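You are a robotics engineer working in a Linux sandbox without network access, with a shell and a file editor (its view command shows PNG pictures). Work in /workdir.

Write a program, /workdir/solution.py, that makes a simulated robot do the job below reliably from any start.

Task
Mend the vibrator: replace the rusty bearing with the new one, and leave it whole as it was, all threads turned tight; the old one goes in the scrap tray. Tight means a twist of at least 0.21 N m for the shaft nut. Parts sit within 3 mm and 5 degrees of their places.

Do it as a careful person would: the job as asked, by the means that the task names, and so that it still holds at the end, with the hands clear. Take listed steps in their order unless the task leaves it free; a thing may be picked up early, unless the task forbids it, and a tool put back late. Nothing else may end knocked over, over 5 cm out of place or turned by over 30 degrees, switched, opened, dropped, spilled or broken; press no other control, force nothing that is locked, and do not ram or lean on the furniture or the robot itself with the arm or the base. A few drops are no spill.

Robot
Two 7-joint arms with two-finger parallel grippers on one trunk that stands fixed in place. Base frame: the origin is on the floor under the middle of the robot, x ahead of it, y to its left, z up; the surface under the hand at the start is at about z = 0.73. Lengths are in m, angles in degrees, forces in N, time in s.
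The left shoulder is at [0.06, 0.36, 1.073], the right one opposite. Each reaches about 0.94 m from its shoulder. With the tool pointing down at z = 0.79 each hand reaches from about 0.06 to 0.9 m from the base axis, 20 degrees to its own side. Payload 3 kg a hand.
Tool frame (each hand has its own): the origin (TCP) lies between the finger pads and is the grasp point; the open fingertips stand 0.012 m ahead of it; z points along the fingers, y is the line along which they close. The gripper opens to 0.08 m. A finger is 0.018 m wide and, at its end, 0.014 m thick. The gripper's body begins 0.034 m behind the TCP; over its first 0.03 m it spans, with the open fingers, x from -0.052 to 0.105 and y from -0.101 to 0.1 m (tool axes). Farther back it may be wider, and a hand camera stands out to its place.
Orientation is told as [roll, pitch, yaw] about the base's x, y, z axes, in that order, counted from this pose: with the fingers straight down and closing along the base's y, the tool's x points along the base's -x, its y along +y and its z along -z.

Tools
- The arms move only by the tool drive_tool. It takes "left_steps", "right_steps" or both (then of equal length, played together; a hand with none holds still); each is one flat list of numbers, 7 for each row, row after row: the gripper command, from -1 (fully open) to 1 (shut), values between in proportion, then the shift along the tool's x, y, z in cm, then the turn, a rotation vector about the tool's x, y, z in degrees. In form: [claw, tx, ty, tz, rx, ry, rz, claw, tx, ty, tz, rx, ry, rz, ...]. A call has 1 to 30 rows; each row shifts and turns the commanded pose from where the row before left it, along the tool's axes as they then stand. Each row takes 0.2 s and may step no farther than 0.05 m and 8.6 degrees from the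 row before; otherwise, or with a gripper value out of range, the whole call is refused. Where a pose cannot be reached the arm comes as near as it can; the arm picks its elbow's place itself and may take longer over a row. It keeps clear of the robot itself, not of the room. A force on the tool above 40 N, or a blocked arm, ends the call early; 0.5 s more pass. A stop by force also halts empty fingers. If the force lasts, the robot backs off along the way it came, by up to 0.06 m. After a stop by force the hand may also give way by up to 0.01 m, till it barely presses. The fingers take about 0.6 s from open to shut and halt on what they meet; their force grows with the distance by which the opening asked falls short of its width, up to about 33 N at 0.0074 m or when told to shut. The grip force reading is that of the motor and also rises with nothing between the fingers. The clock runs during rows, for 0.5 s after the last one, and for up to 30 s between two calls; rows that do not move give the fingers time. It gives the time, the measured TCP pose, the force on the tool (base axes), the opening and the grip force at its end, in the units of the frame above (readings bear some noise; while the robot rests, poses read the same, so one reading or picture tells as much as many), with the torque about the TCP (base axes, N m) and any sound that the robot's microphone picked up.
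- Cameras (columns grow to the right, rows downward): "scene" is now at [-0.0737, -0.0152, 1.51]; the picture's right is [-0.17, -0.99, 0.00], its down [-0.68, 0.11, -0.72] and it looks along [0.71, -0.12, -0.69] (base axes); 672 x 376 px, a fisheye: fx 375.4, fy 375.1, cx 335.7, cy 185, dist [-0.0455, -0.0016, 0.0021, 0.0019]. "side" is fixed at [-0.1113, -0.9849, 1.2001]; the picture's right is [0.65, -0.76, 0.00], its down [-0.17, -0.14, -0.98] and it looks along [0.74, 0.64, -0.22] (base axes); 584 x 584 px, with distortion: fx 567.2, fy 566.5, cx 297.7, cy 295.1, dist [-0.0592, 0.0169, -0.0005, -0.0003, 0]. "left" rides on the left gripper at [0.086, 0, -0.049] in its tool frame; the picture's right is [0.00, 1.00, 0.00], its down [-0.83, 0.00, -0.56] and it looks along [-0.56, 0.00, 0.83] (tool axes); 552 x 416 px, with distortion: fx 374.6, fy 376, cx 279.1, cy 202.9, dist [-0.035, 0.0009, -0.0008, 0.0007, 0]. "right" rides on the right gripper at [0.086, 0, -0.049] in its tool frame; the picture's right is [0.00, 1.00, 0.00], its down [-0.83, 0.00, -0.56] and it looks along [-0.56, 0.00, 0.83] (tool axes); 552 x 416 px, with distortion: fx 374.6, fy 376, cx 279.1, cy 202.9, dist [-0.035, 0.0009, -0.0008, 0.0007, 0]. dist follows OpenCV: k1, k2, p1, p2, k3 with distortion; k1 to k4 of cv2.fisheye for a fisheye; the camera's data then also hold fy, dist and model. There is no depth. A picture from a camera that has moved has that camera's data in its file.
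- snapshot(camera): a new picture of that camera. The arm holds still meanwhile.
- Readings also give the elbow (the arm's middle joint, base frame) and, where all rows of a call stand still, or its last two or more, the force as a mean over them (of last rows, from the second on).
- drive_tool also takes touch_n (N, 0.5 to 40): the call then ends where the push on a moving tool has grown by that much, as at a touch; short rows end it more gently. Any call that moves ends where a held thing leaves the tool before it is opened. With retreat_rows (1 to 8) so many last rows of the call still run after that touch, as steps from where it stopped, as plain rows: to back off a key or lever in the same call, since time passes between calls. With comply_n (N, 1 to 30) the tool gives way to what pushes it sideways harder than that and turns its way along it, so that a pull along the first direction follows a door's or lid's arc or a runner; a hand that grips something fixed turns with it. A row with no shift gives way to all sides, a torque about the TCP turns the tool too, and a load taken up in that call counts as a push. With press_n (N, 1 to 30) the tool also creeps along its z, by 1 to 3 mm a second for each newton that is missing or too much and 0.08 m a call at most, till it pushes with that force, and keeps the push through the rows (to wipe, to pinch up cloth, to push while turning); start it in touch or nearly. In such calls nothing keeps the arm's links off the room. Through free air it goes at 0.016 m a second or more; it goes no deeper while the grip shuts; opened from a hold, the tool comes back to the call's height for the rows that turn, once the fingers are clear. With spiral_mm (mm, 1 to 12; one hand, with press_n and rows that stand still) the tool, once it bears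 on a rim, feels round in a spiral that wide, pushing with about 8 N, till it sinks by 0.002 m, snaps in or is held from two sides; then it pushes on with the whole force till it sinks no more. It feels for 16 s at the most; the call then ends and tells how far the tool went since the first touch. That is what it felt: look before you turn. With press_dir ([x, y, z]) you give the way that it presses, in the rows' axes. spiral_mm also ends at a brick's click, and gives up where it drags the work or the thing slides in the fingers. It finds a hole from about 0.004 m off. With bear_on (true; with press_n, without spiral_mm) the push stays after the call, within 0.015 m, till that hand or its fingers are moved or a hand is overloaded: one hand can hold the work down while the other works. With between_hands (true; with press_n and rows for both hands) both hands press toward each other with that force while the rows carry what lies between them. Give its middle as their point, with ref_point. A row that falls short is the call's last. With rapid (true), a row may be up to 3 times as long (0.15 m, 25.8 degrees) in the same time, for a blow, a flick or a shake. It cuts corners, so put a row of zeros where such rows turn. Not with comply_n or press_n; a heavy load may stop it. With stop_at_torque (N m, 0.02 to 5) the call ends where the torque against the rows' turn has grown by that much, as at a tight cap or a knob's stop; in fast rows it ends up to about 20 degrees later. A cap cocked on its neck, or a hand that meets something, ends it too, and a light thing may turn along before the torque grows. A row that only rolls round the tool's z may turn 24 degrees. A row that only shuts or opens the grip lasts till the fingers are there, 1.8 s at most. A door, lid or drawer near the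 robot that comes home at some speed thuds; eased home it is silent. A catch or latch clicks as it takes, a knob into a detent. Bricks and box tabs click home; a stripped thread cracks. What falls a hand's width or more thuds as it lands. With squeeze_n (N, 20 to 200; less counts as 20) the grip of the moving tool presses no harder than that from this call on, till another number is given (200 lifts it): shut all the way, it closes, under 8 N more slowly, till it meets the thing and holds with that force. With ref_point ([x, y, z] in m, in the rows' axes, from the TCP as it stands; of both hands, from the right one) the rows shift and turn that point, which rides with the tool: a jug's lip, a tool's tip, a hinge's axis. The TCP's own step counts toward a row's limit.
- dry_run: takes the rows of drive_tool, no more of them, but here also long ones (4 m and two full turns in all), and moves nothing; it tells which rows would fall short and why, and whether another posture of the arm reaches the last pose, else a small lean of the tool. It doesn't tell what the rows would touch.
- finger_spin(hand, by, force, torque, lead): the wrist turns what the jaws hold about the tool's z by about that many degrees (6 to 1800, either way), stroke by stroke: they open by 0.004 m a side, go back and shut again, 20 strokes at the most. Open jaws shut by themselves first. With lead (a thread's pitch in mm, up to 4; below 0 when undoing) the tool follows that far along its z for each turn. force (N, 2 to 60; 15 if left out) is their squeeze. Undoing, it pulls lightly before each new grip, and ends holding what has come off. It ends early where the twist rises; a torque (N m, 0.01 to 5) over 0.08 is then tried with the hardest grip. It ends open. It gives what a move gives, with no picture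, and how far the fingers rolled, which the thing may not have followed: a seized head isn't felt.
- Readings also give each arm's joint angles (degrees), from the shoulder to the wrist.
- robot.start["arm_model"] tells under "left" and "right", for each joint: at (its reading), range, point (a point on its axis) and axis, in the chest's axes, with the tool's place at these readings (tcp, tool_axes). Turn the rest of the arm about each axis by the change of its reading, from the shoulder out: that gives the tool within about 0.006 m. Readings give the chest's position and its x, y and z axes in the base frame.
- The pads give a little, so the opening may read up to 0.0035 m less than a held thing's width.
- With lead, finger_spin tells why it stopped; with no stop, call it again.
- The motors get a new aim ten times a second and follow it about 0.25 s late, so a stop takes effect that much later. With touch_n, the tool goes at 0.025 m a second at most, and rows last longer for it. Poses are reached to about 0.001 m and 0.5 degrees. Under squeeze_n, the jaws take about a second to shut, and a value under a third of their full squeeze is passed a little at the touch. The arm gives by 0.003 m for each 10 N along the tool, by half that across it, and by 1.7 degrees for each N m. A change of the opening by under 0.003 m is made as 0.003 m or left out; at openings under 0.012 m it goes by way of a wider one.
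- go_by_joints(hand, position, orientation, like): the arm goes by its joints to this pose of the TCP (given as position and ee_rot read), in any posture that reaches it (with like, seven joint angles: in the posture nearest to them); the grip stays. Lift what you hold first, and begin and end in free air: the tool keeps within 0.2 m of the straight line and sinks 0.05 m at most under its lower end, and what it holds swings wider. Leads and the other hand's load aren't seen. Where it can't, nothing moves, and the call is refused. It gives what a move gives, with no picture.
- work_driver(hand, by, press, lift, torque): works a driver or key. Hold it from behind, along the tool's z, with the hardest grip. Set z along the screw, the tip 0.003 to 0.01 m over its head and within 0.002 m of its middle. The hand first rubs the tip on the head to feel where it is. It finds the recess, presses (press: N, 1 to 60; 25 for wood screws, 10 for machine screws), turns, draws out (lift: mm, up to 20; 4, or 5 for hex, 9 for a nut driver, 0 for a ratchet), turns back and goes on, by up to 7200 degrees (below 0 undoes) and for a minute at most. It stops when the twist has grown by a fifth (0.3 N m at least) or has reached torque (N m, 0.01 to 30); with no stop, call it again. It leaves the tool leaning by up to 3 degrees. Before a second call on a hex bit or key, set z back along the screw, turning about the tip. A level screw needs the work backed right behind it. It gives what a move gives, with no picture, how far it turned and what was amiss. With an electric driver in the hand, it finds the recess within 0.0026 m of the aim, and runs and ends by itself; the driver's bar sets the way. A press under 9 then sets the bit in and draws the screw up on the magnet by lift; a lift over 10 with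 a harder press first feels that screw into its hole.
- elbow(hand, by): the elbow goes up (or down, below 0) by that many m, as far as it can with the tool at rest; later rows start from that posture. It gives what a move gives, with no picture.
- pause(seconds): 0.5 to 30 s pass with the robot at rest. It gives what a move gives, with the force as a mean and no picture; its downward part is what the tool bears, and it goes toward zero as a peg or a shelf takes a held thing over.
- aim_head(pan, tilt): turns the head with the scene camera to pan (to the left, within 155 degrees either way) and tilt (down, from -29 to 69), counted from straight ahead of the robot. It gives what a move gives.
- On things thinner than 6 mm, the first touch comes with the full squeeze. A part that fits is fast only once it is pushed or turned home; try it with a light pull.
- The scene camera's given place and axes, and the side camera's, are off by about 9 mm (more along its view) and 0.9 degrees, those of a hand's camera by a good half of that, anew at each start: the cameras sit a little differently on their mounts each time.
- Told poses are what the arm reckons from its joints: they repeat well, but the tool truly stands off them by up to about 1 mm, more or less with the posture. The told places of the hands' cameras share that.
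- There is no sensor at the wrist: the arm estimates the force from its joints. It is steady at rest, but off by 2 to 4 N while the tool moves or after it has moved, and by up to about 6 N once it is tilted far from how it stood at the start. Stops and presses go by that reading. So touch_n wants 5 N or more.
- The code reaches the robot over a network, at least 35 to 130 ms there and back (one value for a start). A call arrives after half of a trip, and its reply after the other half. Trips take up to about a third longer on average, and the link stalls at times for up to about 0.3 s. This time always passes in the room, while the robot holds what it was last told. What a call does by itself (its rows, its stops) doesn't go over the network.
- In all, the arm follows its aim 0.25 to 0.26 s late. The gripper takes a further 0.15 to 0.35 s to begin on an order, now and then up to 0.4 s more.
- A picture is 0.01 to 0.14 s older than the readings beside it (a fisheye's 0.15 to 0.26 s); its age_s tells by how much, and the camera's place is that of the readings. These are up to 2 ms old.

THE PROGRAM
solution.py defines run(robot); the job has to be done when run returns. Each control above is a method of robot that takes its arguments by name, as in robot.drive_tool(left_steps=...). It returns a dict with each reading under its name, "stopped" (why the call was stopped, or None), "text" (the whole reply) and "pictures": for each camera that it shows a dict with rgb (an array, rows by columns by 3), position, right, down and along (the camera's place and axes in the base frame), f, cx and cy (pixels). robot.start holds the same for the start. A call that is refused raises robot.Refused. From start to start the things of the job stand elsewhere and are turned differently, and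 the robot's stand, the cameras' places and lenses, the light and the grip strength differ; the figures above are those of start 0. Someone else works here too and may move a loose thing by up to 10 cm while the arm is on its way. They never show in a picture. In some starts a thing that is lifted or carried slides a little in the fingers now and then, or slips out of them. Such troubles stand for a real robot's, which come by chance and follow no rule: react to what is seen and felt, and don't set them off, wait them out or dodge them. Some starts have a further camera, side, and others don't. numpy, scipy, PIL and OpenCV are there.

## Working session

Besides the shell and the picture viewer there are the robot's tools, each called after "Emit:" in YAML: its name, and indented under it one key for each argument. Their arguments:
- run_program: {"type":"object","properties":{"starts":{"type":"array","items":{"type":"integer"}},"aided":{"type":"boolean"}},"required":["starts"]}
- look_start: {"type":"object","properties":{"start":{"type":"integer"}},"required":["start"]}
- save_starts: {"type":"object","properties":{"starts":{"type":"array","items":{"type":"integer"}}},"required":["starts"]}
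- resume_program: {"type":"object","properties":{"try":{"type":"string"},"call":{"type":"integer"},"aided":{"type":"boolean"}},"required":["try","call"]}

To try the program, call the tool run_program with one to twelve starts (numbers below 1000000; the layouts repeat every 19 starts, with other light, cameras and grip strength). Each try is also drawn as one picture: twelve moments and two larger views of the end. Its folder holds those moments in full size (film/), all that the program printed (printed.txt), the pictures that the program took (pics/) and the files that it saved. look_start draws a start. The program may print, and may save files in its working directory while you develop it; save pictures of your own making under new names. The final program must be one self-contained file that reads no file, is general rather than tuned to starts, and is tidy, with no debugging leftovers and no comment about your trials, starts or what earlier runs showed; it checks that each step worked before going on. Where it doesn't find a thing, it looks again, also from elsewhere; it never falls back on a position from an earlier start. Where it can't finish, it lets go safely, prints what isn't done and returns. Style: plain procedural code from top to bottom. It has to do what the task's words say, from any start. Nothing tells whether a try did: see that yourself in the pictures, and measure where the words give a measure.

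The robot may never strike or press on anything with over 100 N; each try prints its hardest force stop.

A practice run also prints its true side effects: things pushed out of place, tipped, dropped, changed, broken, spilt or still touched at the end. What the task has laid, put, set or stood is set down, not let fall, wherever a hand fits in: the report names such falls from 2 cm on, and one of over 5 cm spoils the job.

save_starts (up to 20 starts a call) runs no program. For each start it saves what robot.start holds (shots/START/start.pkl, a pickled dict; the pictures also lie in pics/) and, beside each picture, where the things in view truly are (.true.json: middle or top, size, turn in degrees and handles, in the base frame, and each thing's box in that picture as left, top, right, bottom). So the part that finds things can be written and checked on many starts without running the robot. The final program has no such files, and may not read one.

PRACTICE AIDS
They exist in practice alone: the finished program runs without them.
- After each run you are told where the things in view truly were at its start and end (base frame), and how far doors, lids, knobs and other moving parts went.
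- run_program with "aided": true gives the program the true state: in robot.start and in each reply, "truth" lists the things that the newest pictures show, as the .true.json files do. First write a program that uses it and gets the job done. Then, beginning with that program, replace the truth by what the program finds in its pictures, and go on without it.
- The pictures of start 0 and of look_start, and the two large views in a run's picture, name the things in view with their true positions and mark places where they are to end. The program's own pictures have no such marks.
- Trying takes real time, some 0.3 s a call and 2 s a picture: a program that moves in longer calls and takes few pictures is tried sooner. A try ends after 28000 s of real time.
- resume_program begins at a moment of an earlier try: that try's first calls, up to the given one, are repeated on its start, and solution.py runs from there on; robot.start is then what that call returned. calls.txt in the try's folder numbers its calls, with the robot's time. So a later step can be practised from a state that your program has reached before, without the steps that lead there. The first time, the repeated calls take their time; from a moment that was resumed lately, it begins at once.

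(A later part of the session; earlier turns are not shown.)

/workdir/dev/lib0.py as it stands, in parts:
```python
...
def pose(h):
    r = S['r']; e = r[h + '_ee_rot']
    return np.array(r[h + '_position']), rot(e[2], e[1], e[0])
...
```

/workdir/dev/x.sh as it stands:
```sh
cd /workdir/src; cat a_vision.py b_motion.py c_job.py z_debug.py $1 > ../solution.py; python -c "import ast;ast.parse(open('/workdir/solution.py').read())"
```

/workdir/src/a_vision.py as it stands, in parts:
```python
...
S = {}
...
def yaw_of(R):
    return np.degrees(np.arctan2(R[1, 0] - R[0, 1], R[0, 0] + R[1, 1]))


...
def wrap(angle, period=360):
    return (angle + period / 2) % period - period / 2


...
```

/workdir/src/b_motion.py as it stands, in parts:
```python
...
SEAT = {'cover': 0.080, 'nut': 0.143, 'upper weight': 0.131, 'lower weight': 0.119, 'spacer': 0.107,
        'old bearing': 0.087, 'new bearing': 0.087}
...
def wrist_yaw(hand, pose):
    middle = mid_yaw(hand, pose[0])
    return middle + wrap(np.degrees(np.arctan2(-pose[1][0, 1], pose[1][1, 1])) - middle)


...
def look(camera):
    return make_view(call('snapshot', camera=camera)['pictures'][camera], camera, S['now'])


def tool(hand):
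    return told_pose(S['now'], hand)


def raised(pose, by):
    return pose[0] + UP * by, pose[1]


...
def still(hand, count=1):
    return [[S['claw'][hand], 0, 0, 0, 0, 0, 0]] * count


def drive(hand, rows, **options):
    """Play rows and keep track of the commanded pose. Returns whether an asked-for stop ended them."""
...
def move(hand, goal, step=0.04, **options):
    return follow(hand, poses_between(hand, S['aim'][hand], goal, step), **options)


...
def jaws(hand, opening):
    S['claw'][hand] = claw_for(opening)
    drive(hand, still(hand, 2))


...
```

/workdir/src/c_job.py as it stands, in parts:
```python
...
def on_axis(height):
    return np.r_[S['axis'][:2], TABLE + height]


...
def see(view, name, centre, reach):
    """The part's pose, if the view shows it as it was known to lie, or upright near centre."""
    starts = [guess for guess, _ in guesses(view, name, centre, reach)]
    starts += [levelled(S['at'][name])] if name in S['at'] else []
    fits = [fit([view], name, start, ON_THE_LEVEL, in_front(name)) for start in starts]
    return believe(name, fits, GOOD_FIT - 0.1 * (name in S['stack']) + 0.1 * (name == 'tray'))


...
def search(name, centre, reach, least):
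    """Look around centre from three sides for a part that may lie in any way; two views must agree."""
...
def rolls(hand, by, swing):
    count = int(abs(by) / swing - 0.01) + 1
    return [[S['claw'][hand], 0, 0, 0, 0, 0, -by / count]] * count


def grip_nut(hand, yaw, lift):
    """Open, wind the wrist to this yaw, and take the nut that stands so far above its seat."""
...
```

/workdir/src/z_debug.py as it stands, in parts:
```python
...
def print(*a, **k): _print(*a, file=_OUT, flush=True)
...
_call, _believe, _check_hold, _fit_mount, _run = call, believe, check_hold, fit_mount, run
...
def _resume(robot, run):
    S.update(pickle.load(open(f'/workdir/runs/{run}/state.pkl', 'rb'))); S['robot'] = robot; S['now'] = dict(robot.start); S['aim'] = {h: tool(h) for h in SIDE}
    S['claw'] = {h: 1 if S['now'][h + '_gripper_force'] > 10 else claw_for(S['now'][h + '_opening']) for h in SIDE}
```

```bash
cd /workdir; grep -B7 -A14 -m1 "Trouble with the nut" runs/037_start225/trace.txt | cut -c1-250; for r in 037 036 032; do grep -h -A4 "== set_down \['nut'\]" runs/${r}_*/trace.txt | grep -c . ; done;  grep -h -A12 "== set_down \['nut'\]" runs/03[267]_*/trace.txt | grep "lower_onto r n=1[0-9] {'touch_n': 7}\|lower_onto l n=1[0-9] {'touch_n': 7}" | sed 's/.*touch_n.: 7} //' | cut -c1-150
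```

```text
#88 [166] follow<move<feel<<genexpr> r n=4 {'touch_n': 12} p [0.6798, -0.0999, 0.9153] e [0.1, 0.0, -150.6] F [-2.5, -1.5, 1.8] Mz 0.03 o 0.0274 g 41.8 
== set_down ['nut']
#89 [171] follow<travel<set_down<take_off r n=21  p [0.4191, -0.2204, 0.7643] e [0.1, 0.0, -150.6] F [-1.4, -2.1, 1.6] Mz 0.14 o 0.0274 g 41.3 
#90 [171] look<check_hold<check_hold<set_down PIC right
        T shaft nut [0.419, -0.22, 0.756] -172.0 0
      held nut [419.3, -220.5, 747.7] yaw -146.3 tilt 0.3  change [0.0, 0.2, -0.1] yaw 4.2 tilt 0.3
#91 [174] follow<move<feel<lower_onto r n=17 {'touch_n': 7} p [0.4191, -0.2209, 0.7461] e [0.1, 0.0, -150.6] F [-0.6, -4.1, 1.6] Mz 0.04 o 0.0274 g 41.1 stopped in row 11 (right hand): the force on the tool passed its limit at 40 N (the readings are 
Trouble with the nut: stopped in row 11 (right hand): the force on the tool passed its limit at 40 N (the readings are from after the stop).
== make_safe []
== set_down ['nut']
#92 [176] follow<travel<set_down<make_safe r n=3  p [0.4202, -0.2199, 0.7649] e [0.1, 0.0, -150.6] F [-0.7, -2.1, 0.6] Mz -0.07 o 0.0274 g 40.7 
#93 [176] look<check_hold<check_hold<set_down PIC right
        T shaft nut [0.42, -0.22, 0.757] -172.0 0
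      held nut [420.4, -220.0, 748.4] yaw -143.9 tilt 0.4  change [-0.0, -0.0, 0.0] yaw 2.4 tilt 0.0
#94 [178] follow<move<feel<lower_onto r n=18 {'touch_n': 7} p [0.4201, -0.2203, 0.7462] e [0.1, 0.0, -150.6] F [1.7, -0.8, 1.8] Mz 0.18 o 0.0274 g 41.2 stopped in row 12 (right hand): the force on the tool passed its limit at 40 N (the readings are f
Trouble with the nut: stopped in row 12 (right hand): the force on the tool passed its limit at 40 N (the readings are from after the stop).
== make_safe []
== set_down ['nut']
#95 [180] follow<travel<set_down<make_safe r n=3  p [0.4201, -0.2202, 0.7646] e [0.1, 0.0, -150.6] F [-0.4, -1.6, 0.8] Mz -0.06 o 0.0274 g 41.0 
#96 [180] look<check_hold<check_hold<set_down PIC right
        T shaft nut [0.42, -0.22, 0.756] -172.0 0
      held nut [420.5, -220.2, 748.1] yaw -142.7 tilt 0.3  change [-0.1, 0.0, 0.1] yaw 1.1 tilt 0.0
95
95
101
p [0.4406, -0.2174, 0.7467] e [-0.1, 0.0, -150.3] F [2.1, 0.7, 0.9] Mz -0.03 o 0.0274 g 43.6 TOUCH row 11
p [0.4189, -0.2199, 0.7461] e [0.0, -0.2, -150.6] F [-1.0, 1.4, -2.1] Mz 0.09 o 0.0271 g 43.8 TOUCH row 12
p [0.44, -0.2198, 0.7462] e [0.0, 0.0, -150.5] F [0.6, -0.3, 1.0] Mz 0.02 o 0.0273 g 39.0 TOUCH row 11
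p [0.4802, -0.1591, 0.7454] e [-0.1, 0.0, -150.1] F [-0.1, 0.9, 1.2] Mz -0.21 o 0.0273 g 49.8 TOUCH row 12
p [0.481, -0.1199, 0.7477] e [-0.1, 0.2, -140.3] F [-1.3, 0.2, 0.6] Mz -0.05 o 0.027 g 50.4 TOUCH row 12
p [0.4609, -0.1233, 0.7461] e [-0.1, 0.1, -139.2] F [-1.0, 0.9, -0.5] Mz 0.15 o 0.0273 g 50.2 TOUCH row 12
p [0.4201, -0.2199, 0.746] e [0.1, 0.1, -150.2] F [0.6, 0.7, 0.1] Mz 0.11 o 0.0273 g 32.7 TOUCH row 11
p [0.44, -0.3586, 0.7458] e [-0.1, -0.1, 179.7] F [-0.7, 1.2, 0.9] Mz 0.02 o 0.0293 g 34.7 TOUCH row 12
p [0.4368, -0.2566, 0.7499] e [-0.2, 56.9, 101.2] F [0.3, -0.9, 2.4] Mz 0.07 o 0.0296 g 35.7 TOUCH row 13
p [0.4018, -0.2216, 0.7484] e [0.7, 56.2, -72.9] F [-0.1, 0.5, -0.3] Mz -0.31 o 0.0289 g 35.0 TOUCH row 13
p [0.4422, -0.2482, 0.7449] e [-0.3, -23.8, 104.7] F [-0.5, 0.4, 0.2] Mz -0.21 o 0.0272 g 34.8 TOUCH row 12
p [0.3802, 0.1806, 0.7464] e [0.0, 0.1, 59.7] F [0.5, 0.3, 0.9] Mz -0.09 o 0.0273 g 45.5 TOUCH row 12
p [0.4205, -0.201, 0.7457] e [0.1, -0.1, -149.7] F [0.8, -1.4, 2.5] Mz 0.08 o 0.0274 g 39.2 TOUCH row 11
p [0.4396, -0.2191, 0.7466] e [0.2, 0.1, -150.9] F [0.3, -2.8, -1.0] Mz 0.06 o 0.0274 g 40.8 TOUCH row 12
p [0.4799, -0.1594, 0.7464] e [0.0, 0.1, -150.0] F [0.4, -1.7, 0.4] Mz 0.29 o 0.0274 g 32.5 TOUCH row 12
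p [0.4605, -0.2203, 0.746] e [0.0, -0.1, -151.1] F [0.5, 0.6, 2.4] Mz 0.06 o 0.0273 g 43.0 TOUCH row 12
p [0.4211, -0.1597, 0.7463] e [-0.1, -0.1, -150.0] F [-1.3, 0.2, 2.3] Mz -0.1 o 0.0273 g 44.5 TOUCH row 11
p [0.4195, -0.1604, 0.7463] e [-0.1, 0.0, -158.1] F [-1.4, 1.6, 0.5] Mz 0.05 o 0.0273 g 44.2 TOUCH row 13
p [0.4407, -0.3598, 0.7461] e [0.0, 0.1, -179.6] F [-1.2, 0.3, 0.1] Mz 0.28 o 0.0294 g 33.6 TOUCH row 11
p [0.4199, -0.2209, 0.7538] e [-0.1, 0.0, -150.0] F [1.0, 0.5, -0.1] Mz 0.14 o 0.0269 g 40.5 TOUCH row 8 
p [0.52, -0.1789, 0.7461] e [0.0, 0.1, -149.1] F [-0.7, -0.2, 1.1] Mz -0.01 o 0.0273 g 38.8 TOUCH row 12
p [0.4206, -0.2195, 0.7462] e [0.0, -0.2, -149.9] F [-1.2, -0.1, 1.5] Mz -0.13 o 0.0273 g 43.5 TOUCH row 11
p [0.4211, -0.2208, 0.7462] e [0.0, 0.1, -149.8] F [1.0, 0.4, 1.2] Mz 0.12 o 0.0272 g 47.2 TOUCH row 11
p [0.4192, -0.2199, 0.7461] e [0.0, 0.0, -149.9] F [-1.4, -1.0, 1.0] Mz 0.02 o 0.0273 g 39.4 TOUCH row 11
p [0.4205, -0.2189, 0.7457] e [0.0, -0.1, -150.6] F [-1.1, 1.1, 1.0] Mz 0.14 o 0.0274 g 43.0 TOUCH row 11
p [0.481, -0.1603, 0.7466] e [-0.1, -0.1, -149.9] F [-1.8, 1.1, -0.1] Mz -0.06 o 0.0271 g 42.3 TOUCH row 12
p [0.4203, -0.2199, 0.7462] e [0.1, -0.1, -150.1] F [-1.3, 0.1, -1.2] Mz 0.09 o 0.0271 g 47.4 TOUCH row 12
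p [0.4797, -0.3013, 0.7451] e [0.1, 0.1, 41.6] F [0.1, 0.5, 1.4] Mz -0.03 o 0.0281 g 31.7 TOUCH row 12
p [0.4402, -0.362, 0.7455] e [0.1, -0.1, 179.8] F [2.0, 0.1, 1.7] Mz -0.08 o 0.0293 g 36.8 TOUCH row 12
p [0.4191, -0.2209, 0.7461] e [0.1, 0.0, -150.6] F [-0.6, -4.1, 1.6] Mz 0.04 o 0.0274 g 41.1 stopped in row 11 (right hand): the force on the tool pas
p [0.4201, -0.2203, 0.7462] e [0.1, 0.0, -150.6] F [1.7, -0.8, 1.8] Mz 0.18 o 0.0274 g 41.2 stopped in row 12 (right hand): the force on the tool pass
p [0.4202, -0.2195, 0.7461] e [0.1, 0.0, -150.6] F [-2.2, -3.5, 4.3] Mz 0.18 o 0.0274 g 41.2 TOUCH row 12
p [0.4202, -0.2589, 0.7457] e [0.1, 0.0, 69.0] F [-1.1, -3.5, 3.0] Mz 0.33 o 0.0281 g 40.5 TOUCH row 11
p [0.4204, 0.18, 0.747] e [-0.2, 0.1, 59.9] F [0.2, -0.5, 1.8] Mz -0.01 o 0.0273 g 36.8 TOUCH row 12
p [0.4201, -0.2202, 0.7456] e [-0.1, 0.0, -150.2] F [1.3, 0.4, 0.2] Mz -0.1 o 0.0273 g 41.1 TOUCH row 11
p [0.4415, -0.219, 0.7462] e [-0.1, 0.1, -149.7] F [-0.9, 0.2, 0.2] Mz -0.01 o 0.0273 g 33.5 TOUCH row 12
p [0.4809, -0.1607, 0.7464] e [0.0, 0.0, -150.4] F [0.5, -0.4, 0.8] Mz -0.02 o 0.0273 g 41.2 TOUCH row 12
p [0.5007, -0.1992, 0.7448] e [0.0, -0.1, -150.7] F [-0.5, -0.8, 0.1] Mz 0.02 o 0.0272 g 42.8 TOUCH row 12
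p [0.4202, -0.2009, 0.7459] e [0.0, -0.2, -149.8] F [0.7, 0.3, 2.2] Mz 0.08 o 0.0274 g 41.4 TOUCH row 12
p [0.421, -0.1598, 0.7466] e [-0.1, 0.2, -149.8] F [2.5, -0.1, 0.2] Mz 0.11 o 0.0272 g 43.9 TOUCH row 13
p [0.4395, -0.3597, 0.7467] e [-0.1, 0.0, 179.7] F [0.4, 1.7, -2.5] Mz 0.12 o 0.0295 g 32.9 TOUCH row 12
p [0.4393, -0.2594, 0.745] e [0.3, 0.2, 63.8] F [0.4, -0.5, 0.8] Mz 0.28 o 0.0282 g 34.8 TOUCH row 12
p [0.4809, -0.1994, 0.7462] e [0.0, 0.0, -149.2] F [0.1, 0.2, -0.1] Mz 0.21 o 0.0271 g 41.8 TOUCH row 11
```

```bash
cd /workdir; grep -B9 "^TIGHT" runs/037_start234/trace.txt | cut -c1-200; for d in runs/03[267]_*; do echo -n "$(basename $d) "; grep -B4 "^TIGHT" $d/trace.txt | tail -5 | sed -n 's/.* Mz \([-0-9.]*\) o \([0-9.]*\).*/\1\/\2/p' | tr '\n' ' '; grep "^WEIGHT" $d/trace.txt | tail -2 | sed 's/WEIGHT//; s/] .*/]/' | tr '\n' ' '; echo; done
```

```text
#553 [948] jaws<grip_nut<tighten<tighten r n=2  p [0.6799, -0.0998, 0.8896] e [0.2, 0.0, -149.9] F [-0.2, -0.6, 0.1] Mz -0.09 o 0.0273 g 34.6 
#554 [949] tighten<tighten<put_on<persist r n=4  p [0.6799, -0.0998, 0.8896] e [0.3, 0.0, -152.6] F [0.8, -1.1, 0.8] Mz 0.21 o 0.0273 g 35.5 
#555 [951] tighten<tighten<put_on<persist r n=4  p [0.6799, -0.0998, 0.8896] e [0.3, 0.0, -155.8] F [0.4, 1.8, 0.0] Mz 0.09 o 0.0273 g 35.4 
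#556 [952] tighten<tighten<put_on<persist r n=30 {'stop_at_torque': 0.25} p [0.68, -0.0998, 0.8895] e [0.1, 0.0, -175.5] F [-0.2, -1.0, 1.8] Mz -0.23 o 0.0273 g 35.1 stopped in row 3 (right hand): the
#557 [954] tighten<tighten<put_on<persist r n=4  p [0.6799, -0.0998, 0.8895] e [0.1, 0.0, -177.5] F [-1.0, -3.4, 2.4] Mz 0.14 o 0.0273 g 35.3 
#558 [955] tighten<tighten<put_on<persist r n=30 {'stop_at_torque': 0.25} p [0.6803, -0.1001, 0.8896] e [0.0, 0.0, 168.7] F [1.4, 0.3, -1.1] Mz 0.09 o 0.0273 g 34.6 stopped in row 4 (right hand): the 
#559 [956] tighten<tighten<put_on<persist r n=4  p [0.6803, -0.1001, 0.8896] e [0.0, 0.0, 166.1] F [0.2, 0.6, -0.4] Mz 0.42 o 0.0273 g 34.8 
#560 [958] tighten<tighten<put_on<persist r n=4  p [0.6803, -0.1002, 0.8895] e [0.1, 0.0, 162.9] F [0.2, -1.1, 0.9] Mz 0.33 o 0.0279 g 34.7 
#561 [959] tighten<tighten<put_on<persist r n=4  p [0.6802, -0.1002, 0.8895] e [0.0, 0.0, 160.1] F [2.4, -0.8, 0.5] Mz 0.28 o 0.0282 g 35.0 
TIGHT 0.0282 0.28 35.0
032_start171 0.34/0.0274 0.43/0.0274 0.25/0.0277 0.39/0.0281  [3.1 3.7]  [-2.2 -1.6] 
032_start200 0.28/0.0271 0.38/0.0274 0.41/0.0274 0.39/0.0276  [3.5 3.3]  [-1.5 -1.7] 
032_start201 0.49/0.0273 0.45/0.0273 0.47/0.0276 0.38/0.0279  [3.4 3.6]  [-2.6 -2.5] 
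032_start202 0.31/0.0273 0.42/0.0273 0.35/0.0276 0.35/0.0278  [-4.4 -4.7]  [-1.8 -1.5] 
032_start203 0.31/0.0273 0.49/0.0273 0.48/0.0274 0.48/0.0278  [3.5 3.5]  [-1.7 -1.8] 
032_start204 
032_start205 0.53/0.0274 0.35/0.0274 0.51/0.0277 0.41/0.0281  [2.8 3.1]  [-3.2 -3. ] 
032_start206 0.14/0.0273 0.4/0.0273 0.22/0.0273 0.22/0.0277  [3.1 3.3]  [-1.4 -1.2] 
032_start207 0.36/0.0273 0.29/0.0273 0.21/0.0273 0.24/0.0279  [4.3 4.7]  [-3.3 -2.7] 
032_start208 0.38/0.0274 0.25/0.0274 0.25/0.0277 0.24/0.0281  [3.6 3.9]  [-3.1 -3. ] 
032_start209 0.5/0.0274 0.39/0.0274 0.37/0.0277 0.49/0.0281  [3.2 3.5]  [-3.  -2.9] 
032_start210 0.51/0.0274 0.45/0.0274 0.57/0.0276 0.58/0.0281  [3.4 3.5]  [-3.3 -3.3] 
036_start204 0.54/0.0273 0.53/0.0273 0.44/0.0276 0.6/0.0278  [3.3 3.8]  [-4.3 -4. ] 
036_start213 0.22/0.0286 0.31/0.0286 0.48/0.0286 0.23/0.0288  [-4.3 -4.7]  [-1.5 -1.2] 
036_start214 0.42/0.0273 0.5/0.0273 0.45/0.0273 0.52/0.0277  [3.2 3.3]  [-1.9 -1.9] 
036_start215 0.6/0.0274 0.57/0.0274 0.47/0.0274 0.61/0.0276  [3.4 3.6]  [-0.8 -0.7] 
036_start216 0.35/0.0273 0.45/0.0273 0.53/0.0273 0.68/0.0273  [1.8 2.8]  [-3.7 -2.8] 
036_start217 0.29/0.0273 0.24/0.0273 0.25/0.0275 0.15/0.0279  [3.3 3.7]  [-3.3 -3.1] 
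036_start218 0.45/0.0274 0.54/0.0274 0.51/0.0277 0.32/0.028  [3.3 3.7]  [-3.3 -3.2] 
036_start219 0.21/0.0273 0.46/0.0273 0.49/0.0275 0.37/0.0278  [3.  3.4]  [-3.5 -3.3] 
036_start220 0.6/0.0274 0.53/0.0274 0.44/0.0275 0.41/0.0279  [3.4 3.7]  [-2.4 -2. ] 
036_start221 0.31/0.0274 0.38/0.0274 0.31/0.0274 0.39/0.0276  [3. 3.]  [-1.8 -1.7] 
036_start222 0.55/0.0271 0.61/0.0271 0.7/0.0273 0.51/0.0276  [2.9 3.1]  [-3.5 -3.1] 
036_start223 0.25/0.0273 0.4/0.0273 0.41/0.0273 0.44/0.0277  [3.2 3.8]  [-2.3 -1.7] 
037_start224 0.37/0.0273 0.35/0.0273 0.41/0.0273 0.11/0.0278  [3.1 4.2]  [-2.1 -1.3] 
037_start225 0.72/0.0274 0.71/0.0274 0.73/0.0274 0.84/0.0277  [3.4 3.7]  [-4.1 -3.9] 
037_start226 0.32/0.0273 0.35/0.0273 0.35/0.0276 0.44/0.0278  [4.3 4.6]  [-0.6 -0.3] 
037_start227 0.32/0.0273 0.44/0.0273 0.45/0.0273 0.52/0.0273  [3.3 3.7]  [-3.3 -3. ] 
037_start228 0.35/0.0273 0.47/0.0273 0.38/0.0273 0.4/0.0278  [4.1 4.1]  [-1.6 -1.7] 
037_start229 0.21/0.0273 0.22/0.0273 0.37/0.0273 0.32/0.0278  [3.2 3.5]  [-1.9 -1.8] 
037_start230 0.4/0.0272 0.35/0.0272 0.43/0.0275 0.48/0.0279  [3.5 3.6]  [-2.9 -3. ] 
037_start231 0.4/0.0274 0.42/0.0274 0.38/0.0274 0.41/0.0277  [3.1 3.1]  [-3.  -3.1] 
037_start232 0.46/0.0274 0.57/0.0274 0.51/0.0274 0.45/0.0277  [3.6 3.9]  [-2.6 -2.5] 
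037_start233 0.4/0.0273 0.53/0.0273 0.53/0.0273 0.42/0.0279  [3.3 3.5]  [-2.9 -3.1] 
037_start234 0.09/0.0273 0.42/0.0273 0.33/0.0279 0.28/0.0282  [3.5 5.2]  [0.8 2.4] 
037_start235 0.48/0.0274 0.67/0.0274 0.73/0.0274 0.66/0.0274  [3.5 3.8]  [-1.6 -1.6] 
```

```bash
cd /workdir; cat > dev/tq.py <<'EOF'
import sys,glob,re,numpy as np
for pat in sys.argv[1:]:
  for d in sorted(glob.glob(f'/workdir/runs/{pat}*')):
    T=open(d+'/trace.txt').read().split('\n')
    ends=[i for i,l in enumerate(T) if l.startswith('TIGHT')]
    if not ends: continue
    e=ends[-1]; s=max(i for i in range(e) if T[i].startswith('== put_on'))
    idle=[]; first=False; seq=[]
    for l in T[s:e]:
        m=re.search(r'Mz (\S+) o (\S+) g (\S+)',l)
        if 'jaws<grip_nut' in l: first=True; seq=[]
        elif m and ' tighten<' in l and 'n=4 ' in l and 'stop_at' not in l and 'grip_nut' not in l:
            if first: idle.append(float(m[1])); first=False
            seq.append(float(m[1])); g=m[3]
        elif 'stop_at' in l: seq=[]
    print(d.split('/')[-1], 'g',g,'idle',round(np.median(idle),2),'n',len(seq),'last3',round(np.mean(seq[-3:])-np.median(idle),2), 'all',round(np.mean(seq[-5:])-np.median(idle),2), end=' | ')
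    print() if int(d.split('start')[1])%2 else None
EOF
python dev/tq.py 032 036 037
```

```text
032_start171 g 44.3 idle -0.06 n 10 last3 0.42 all 0.38 | 
032_start200 g 42.7 idle 0.03 n 7 last3 0.36 all 0.3 | 032_start201 g 39.0 idle -0.07 n 9 last3 0.5 all 0.49 | 
032_start202 g 49.8 idle 0.03 n 8 last3 0.34 all 0.29 | 032_start203 g 32.9 idle 0.15 n 10 last3 0.33 all 0.27 | 
032_start205 g 34.2 idle -0.03 n 9 last3 0.45 all 0.47 | 
032_start206 g 34.9 idle -0.14 n 7 last3 0.42 all 0.39 | 032_start207 g 44.8 idle -0.19 n 12 last3 0.44 all 0.48 | 
032_start208 g 39.0 idle -0.08 n 15 last3 0.33 all 0.36 | 032_start209 g 41.6 idle -0.04 n 12 last3 0.46 all 0.46 | 
032_start210 g 31.8 idle 0.12 n 16 last3 0.41 all 0.41 | 036_start204 g 43.0 idle 0.0 n 14 last3 0.52 all 0.53 | 036_start213 g 44.0 idle -0.1 n 8 last3 0.44 all 0.4 | 
036_start214 g 34.4 idle 0.09 n 8 last3 0.4 all 0.35 | 036_start215 g 40.6 idle 0.12 n 7 last3 0.43 all 0.41 | 
036_start216 g 38.4 idle -0.08 n 12 last3 0.63 all 0.58 | 036_start217 g 44.8 idle -0.15 n 12 last3 0.36 all 0.39 | 
036_start218 g 46.7 idle 0.01 n 14 last3 0.45 all 0.43 | 036_start219 g 38.8 idle -0.1 n 16 last3 0.54 all 0.48 | 
036_start220 g 42.8 idle 0.07 n 10 last3 0.39 all 0.41 | 036_start221 g 41.8 idle -0.06 n 8 last3 0.42 all 0.38 | 
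036_start222 g 47.3 idle 0.1 n 12 last3 0.51 all 0.44 | 036_start223 g 31.8 idle 0.04 n 14 last3 0.38 all 0.3 | 
037_start224 g 37.0 idle 0.0 n 8 last3 0.29 all 0.32 | 037_start225 g 40.7 idle 0.19 n 17 last3 0.57 all 0.54 | 
037_start226 g 37.0 idle -0.06 n 7 last3 0.44 all 0.38 | 037_start227 g 41.2 idle -0.14 n 15 last3 0.61 all 0.53 | 
037_start228 g 33.9 idle 0.1 n 7 last3 0.32 all 0.27 | 037_start229 g 41.5 idle 0.06 n 6 last3 0.24 all 0.22 | 
037_start230 g 42.8 idle 0.01 n 13 last3 0.41 all 0.39 | 037_start231 g 40.9 idle 0.13 n 11 last3 0.27 all 0.3 | 
037_start232 g 43.9 idle -0.02 n 8 last3 0.53 all 0.5 | 037_start233 g 33.2 idle 0.1 n 9 last3 0.39 all 0.36 | 
037_start234 g 35.0 idle 0.1 n 3 last3 0.24 all 0.24 | 037_start235 g 41.6 idle 0.09 n 8 last3 0.6 all 0.53 | 
```

```bash
cd /workdir; for r in 229 234 231; do grep -B1 "^TIGHT" runs/037_start$r/trace.txt | head -1 | cut -c1-60; done; grep -B24 "^TIGHT" runs/037_start229/trace.txt | cut -c1-170 | sed 's/tighten<tighten<put_on<persist//; s/p \[.*\] e/e/' | tail -12
cat > dev/r3.py <<'EOF'

def _run(robot):
    import os
    run = open('/workdir/dev/r3.txt').read().strip()
    _resume(robot, run)
    hand = S['hand'] = S['main']; S['claw'][hand] = 1
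    def nut():
        r = _call('snapshot', camera=hand)
        return [(t['yaw']) for t in r['truth'] if 'nut' in t['name'] or 'moon' in t['name']]
    print('start', nut(), wrist_yaw(hand, tool(hand)))
    jaws(hand, 0.045); move(hand, raised(S['aim'][hand], 0.04)); pose = see(look(hand), 'nut', on_axis(SEAT['nut']), 0.01)
    move(hand, raised(S['aim'][hand], -0.04))
    yaw = wrist_yaw(hand, tool(hand)) + 60; yaw += wrap(yaw_of(pose[1]) - yaw, 30)
    grip_nut(hand, yaw + 0, 0)
    for k in range(22):
        _q = print; drive(hand, rolls(hand, -2, 3) + still(hand, 3))
        print('K', round(wrist_yaw(hand, tool(hand)) - yaw, 1), S['now'][hand + '_moment'][2], S['now'][hand + '_opening'], nut())
EOF
echo 037_start229 > dev/r3.txt; sh dev/x.sh /workdir/dev/r3.py
```

```text
#352 [665] tighten<tighten<put_on<persist r n=4  p [0.7299, 
#561 [959] tighten<tighten<put_on<persist r n=4  p [0.6802, 
#369 [707] tighten<tighten<put_on<persist r n=4  p [0.6787, 
#342 [651]  r n=4  e [0.2, -0.3, -158.7] F [-0.3, -0.4, 0.4] Mz 0.22 o 0.0273 g 41.1 
#343 [653]  r n=4  e [0.2, -0.3, -161.6] F [-0.1, -1.9, 0.2] Mz 0.19 o 0.0273 g 40.5 
#344 [654]  r n=4  e [0.2, -0.3, -164.5] F [2.7, 0.2, -1.3] Mz 0.12 o 0.0273 g 41.3 
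#345 [656]  r n=4  e [0.2, -0.3, -167.4] F [0.2, -1.4, -0.6] Mz 0.13 o 0.0273 g 40.8 
#346 [656]  r n=30 {'stop_at_torque': 0.25} e [0.1, -0.3, -177.0] F [1.0, 1.0, -0.3] Mz -0.17 o 0.0273 g 40.5 st
#347 [658]  r n=4  e [0.1, -0.3, -178.9] F [-0.1, -0.5, -0.2] Mz 0.21 o 0.0273 g 40.8 
#348 [659]  r n=4  e [0.0, -0.4, 178.4] F [1.7, 2.1, -1.0] Mz 0.28 o 0.0273 g 40.5 
#349 [661]  r n=4  e [0.0, -0.4, 175.3] F [-0.1, 0.0, 1.2] Mz 0.21 o 0.0273 g 41.1 
#350 [662]  r n=4  e [0.0, -0.4, 172.4] F [-0.1, -1.5, 1.4] Mz 0.22 o 0.0273 g 41.2 
#351 [663]  r n=4  e [0.0, -0.4, 169.5] F [1.7, 1.7, 0.0] Mz 0.37 o 0.0273 g 41.3 
#352 [665]  r n=4  e [0.1, -0.3, 166.4] F [-3.0, -1.8, 0.0] Mz 0.32 o 0.0278 g 41.5 
TIGHT 0.0278 0.32 41.5
```

Emit:
resume_program:
  try: "037_start229"
  call: 352
  aided: true

```text
start 229: the program ran to its end; ended at 668 s after 5 calls; force stops 0; side effects: none; picture: runs/038_start229/film.png
truly, at the start (base frame, m): new bearing middle [0.78, 0.12, 0.74], turned 162.0 degrees; weight cover middle [0.73, 0.0, 0.867], turned -90.0 degrees; scrap tray top [0.753, 0.284, 0.734], turned -86.0 degrees; scrap tray middle [0.753, 0.284, 0.745], turned -86.0 degrees
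truly, at the end (base frame, m): new bearing middle [0.73, 0.0, 0.827], turned -90.0 degrees; spacer collar middle [0.73, 0.0, 0.843], turned -89.0 degrees; half-moon weight middle [0.719, 0.0, 0.855], turned -92.0 degrees; half-moon weight middle [0.719, 0.0, 0.867], turned -92.0 degrees; shaft nut middle [0.73, 0.0, 0.881], turned -123.0 degrees; weight cover middle [0.559, -0.359, 0.786], turned -90.0 degrees; rusty bearing middle [0.757, 0.278, 0.744], turned -36.0 degrees; scrap tray top [0.753, 0.284, 0.734], turned -86.0 degrees; scrap tray middle [0.753, 0.284, 0.745], turned -86.0 degrees; leaflet middle [1.015, -0.172, 0.863], turned -80.0 degrees
```

```bash
cd /workdir; grep -E "^K|^start|find nut|Error" runs/038_start229/trace.txt | cut -c1-150;  echo 037_start234 > dev/r3.txt
```

```text
start [-92.0, -92.0, -123.0] 166.40052359691475
      find nut [730.7, -0.5, 873.0] yaw 24.0 tilt 0.0 q 0.00 [0.0, 0.0] NONE
TypeError: 'NoneType' object is not subscriptable
```

Emit:
resume_program:
  try: "037_start234"
  call: 561
  aided: true

```text
start 234: the program ran to its end; ended at 963 s after 5 calls; force stops 0; side effects: none; picture: runs/039_start234/film.png
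truly, at the start (base frame, m): new bearing middle [0.553, 0.088, 0.74], turned -109.0 degrees; weight cover middle [0.68, -0.1, 0.867], turned -90.0 degrees; scrap tray top [0.917, 0.103, 0.734], turned -51.0 degrees
truly, at the end (base frame, m): new bearing middle [0.679, -0.1, 0.827], turned -90.0 degrees; spacer collar middle [0.68, -0.1, 0.843], turned -59.0 degrees; half-moon weight middle [0.669, -0.1, 0.855], turned -88.0 degrees; half-moon weight middle [0.669, -0.1, 0.867], turned -89.0 degrees; shaft nut middle [0.68, -0.1, 0.881], turned 145.0 degrees; weight cover middle [0.5, -0.46, 0.786], turned -90.0 degrees; rusty bearing middle [0.889, 0.116, 0.744], turned -94.0 degrees; scrap tray top [0.917, 0.103, 0.734], turned -51.0 degrees; leaflet middle [0.964, -0.285, 0.863], turned -78.0 degrees; scrap tray middle [0.917, 0.103, 0.745], turned -51.0 degrees
```

```bash
cd /workdir; grep -E "^K|^start|find nut|Error" runs/039_start234/trace.txt | cut -c1-150
```

```text
start [-88.0, -89.0, 145.0] 160.10000000000002
      find nut [681.0, -100.2, 873.0] yaw 24.0 tilt 0.0 q 0.00 [0.0] NONE
TypeError: 'NoneType' object is not subscriptable
```

```bash
cd /workdir; ls; ls src dev | head -100; cat src/mk.sh; cat dev/r3.py; cat dev/r3.txt
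```

```text
dev
pics
runs
shots
solution.py
src
start0
dev:
a_v3.py
a_v4.py
a_v5.py
a_v6.py
a_vision_v1.py
a_vision_v2.py
b_v1.py
b_v2.py
b_v3.py
b_v4.py
b_v6.py
ba.py
c_v1.py
c_v2.py
c_v3.py
c_v4.py
c_v6.py
cal.py
cal2.py
cal3.py
cal4.py
cal5.py
cam.py
dm.py
drop.py
drop2.py
e1.py
e2.py
e3.py
e4.py
e5.py
e6.py
e7.py
e8.py
e9.py
ed.py
kin.py
lg.py
lib0.py
m0.pkl
mont.py
ortho.py
r1.py
r2.py
r3.py
r3.txt
redo.py
s2.py
sm.py
tq.py
tw.py
vt.py
wy.py
x.sh
x0r.npy
zz.py

src:
a_vision.py
b_motion.py
c_job.py
mk.sh
z_debug.py
cd /workdir/src
if [ "$1" = final ]; then cat a_vision.py b_motion.py c_job.py > ../solution.py; else cat a_vision.py b_motion.py c_job.py z_debug.py > ../solution.py; fi
python -m pyflakes ../solution.py 2>/dev/null; python -c "import ast;ast.parse(open('/workdir/solution.py').read())"; wc -l ../solution.py

def _run(robot):
    import os
    run = open('/workdir/dev/r3.txt').read().strip()
    _resume(robot, run)
    hand = S['hand'] = S['main']; S['claw'][hand] = 1
    def nut():
        r = _call('snapshot', camera=hand)
        return [(t['yaw']) for t in r['truth'] if 'nut' in t['name'] or 'moon' in t['name']]
    print('start', nut(), wrist_yaw(hand, tool(hand)))
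    jaws(hand, 0.045); move(hand, raised(S['aim'][hand], 0.04)); pose = see(look(hand), 'nut', on_axis(SEAT['nut']), 0.01)
    move(hand, raised(S['aim'][hand], -0.04))
    yaw = wrist_yaw(hand, tool(hand)) + 60; yaw += wrap(yaw_of(pose[1]) - yaw, 30)
    grip_nut(hand, yaw + 0, 0)
    for k in range(22):
        _q = print; drive(hand, rolls(hand, -2, 3) + still(hand, 3))
        print('K', round(wrist_yaw(hand, tool(hand)) - yaw, 1), S['now'][hand + '_moment'][2], S['now'][hand + '_opening'], nut())
037_start234
```

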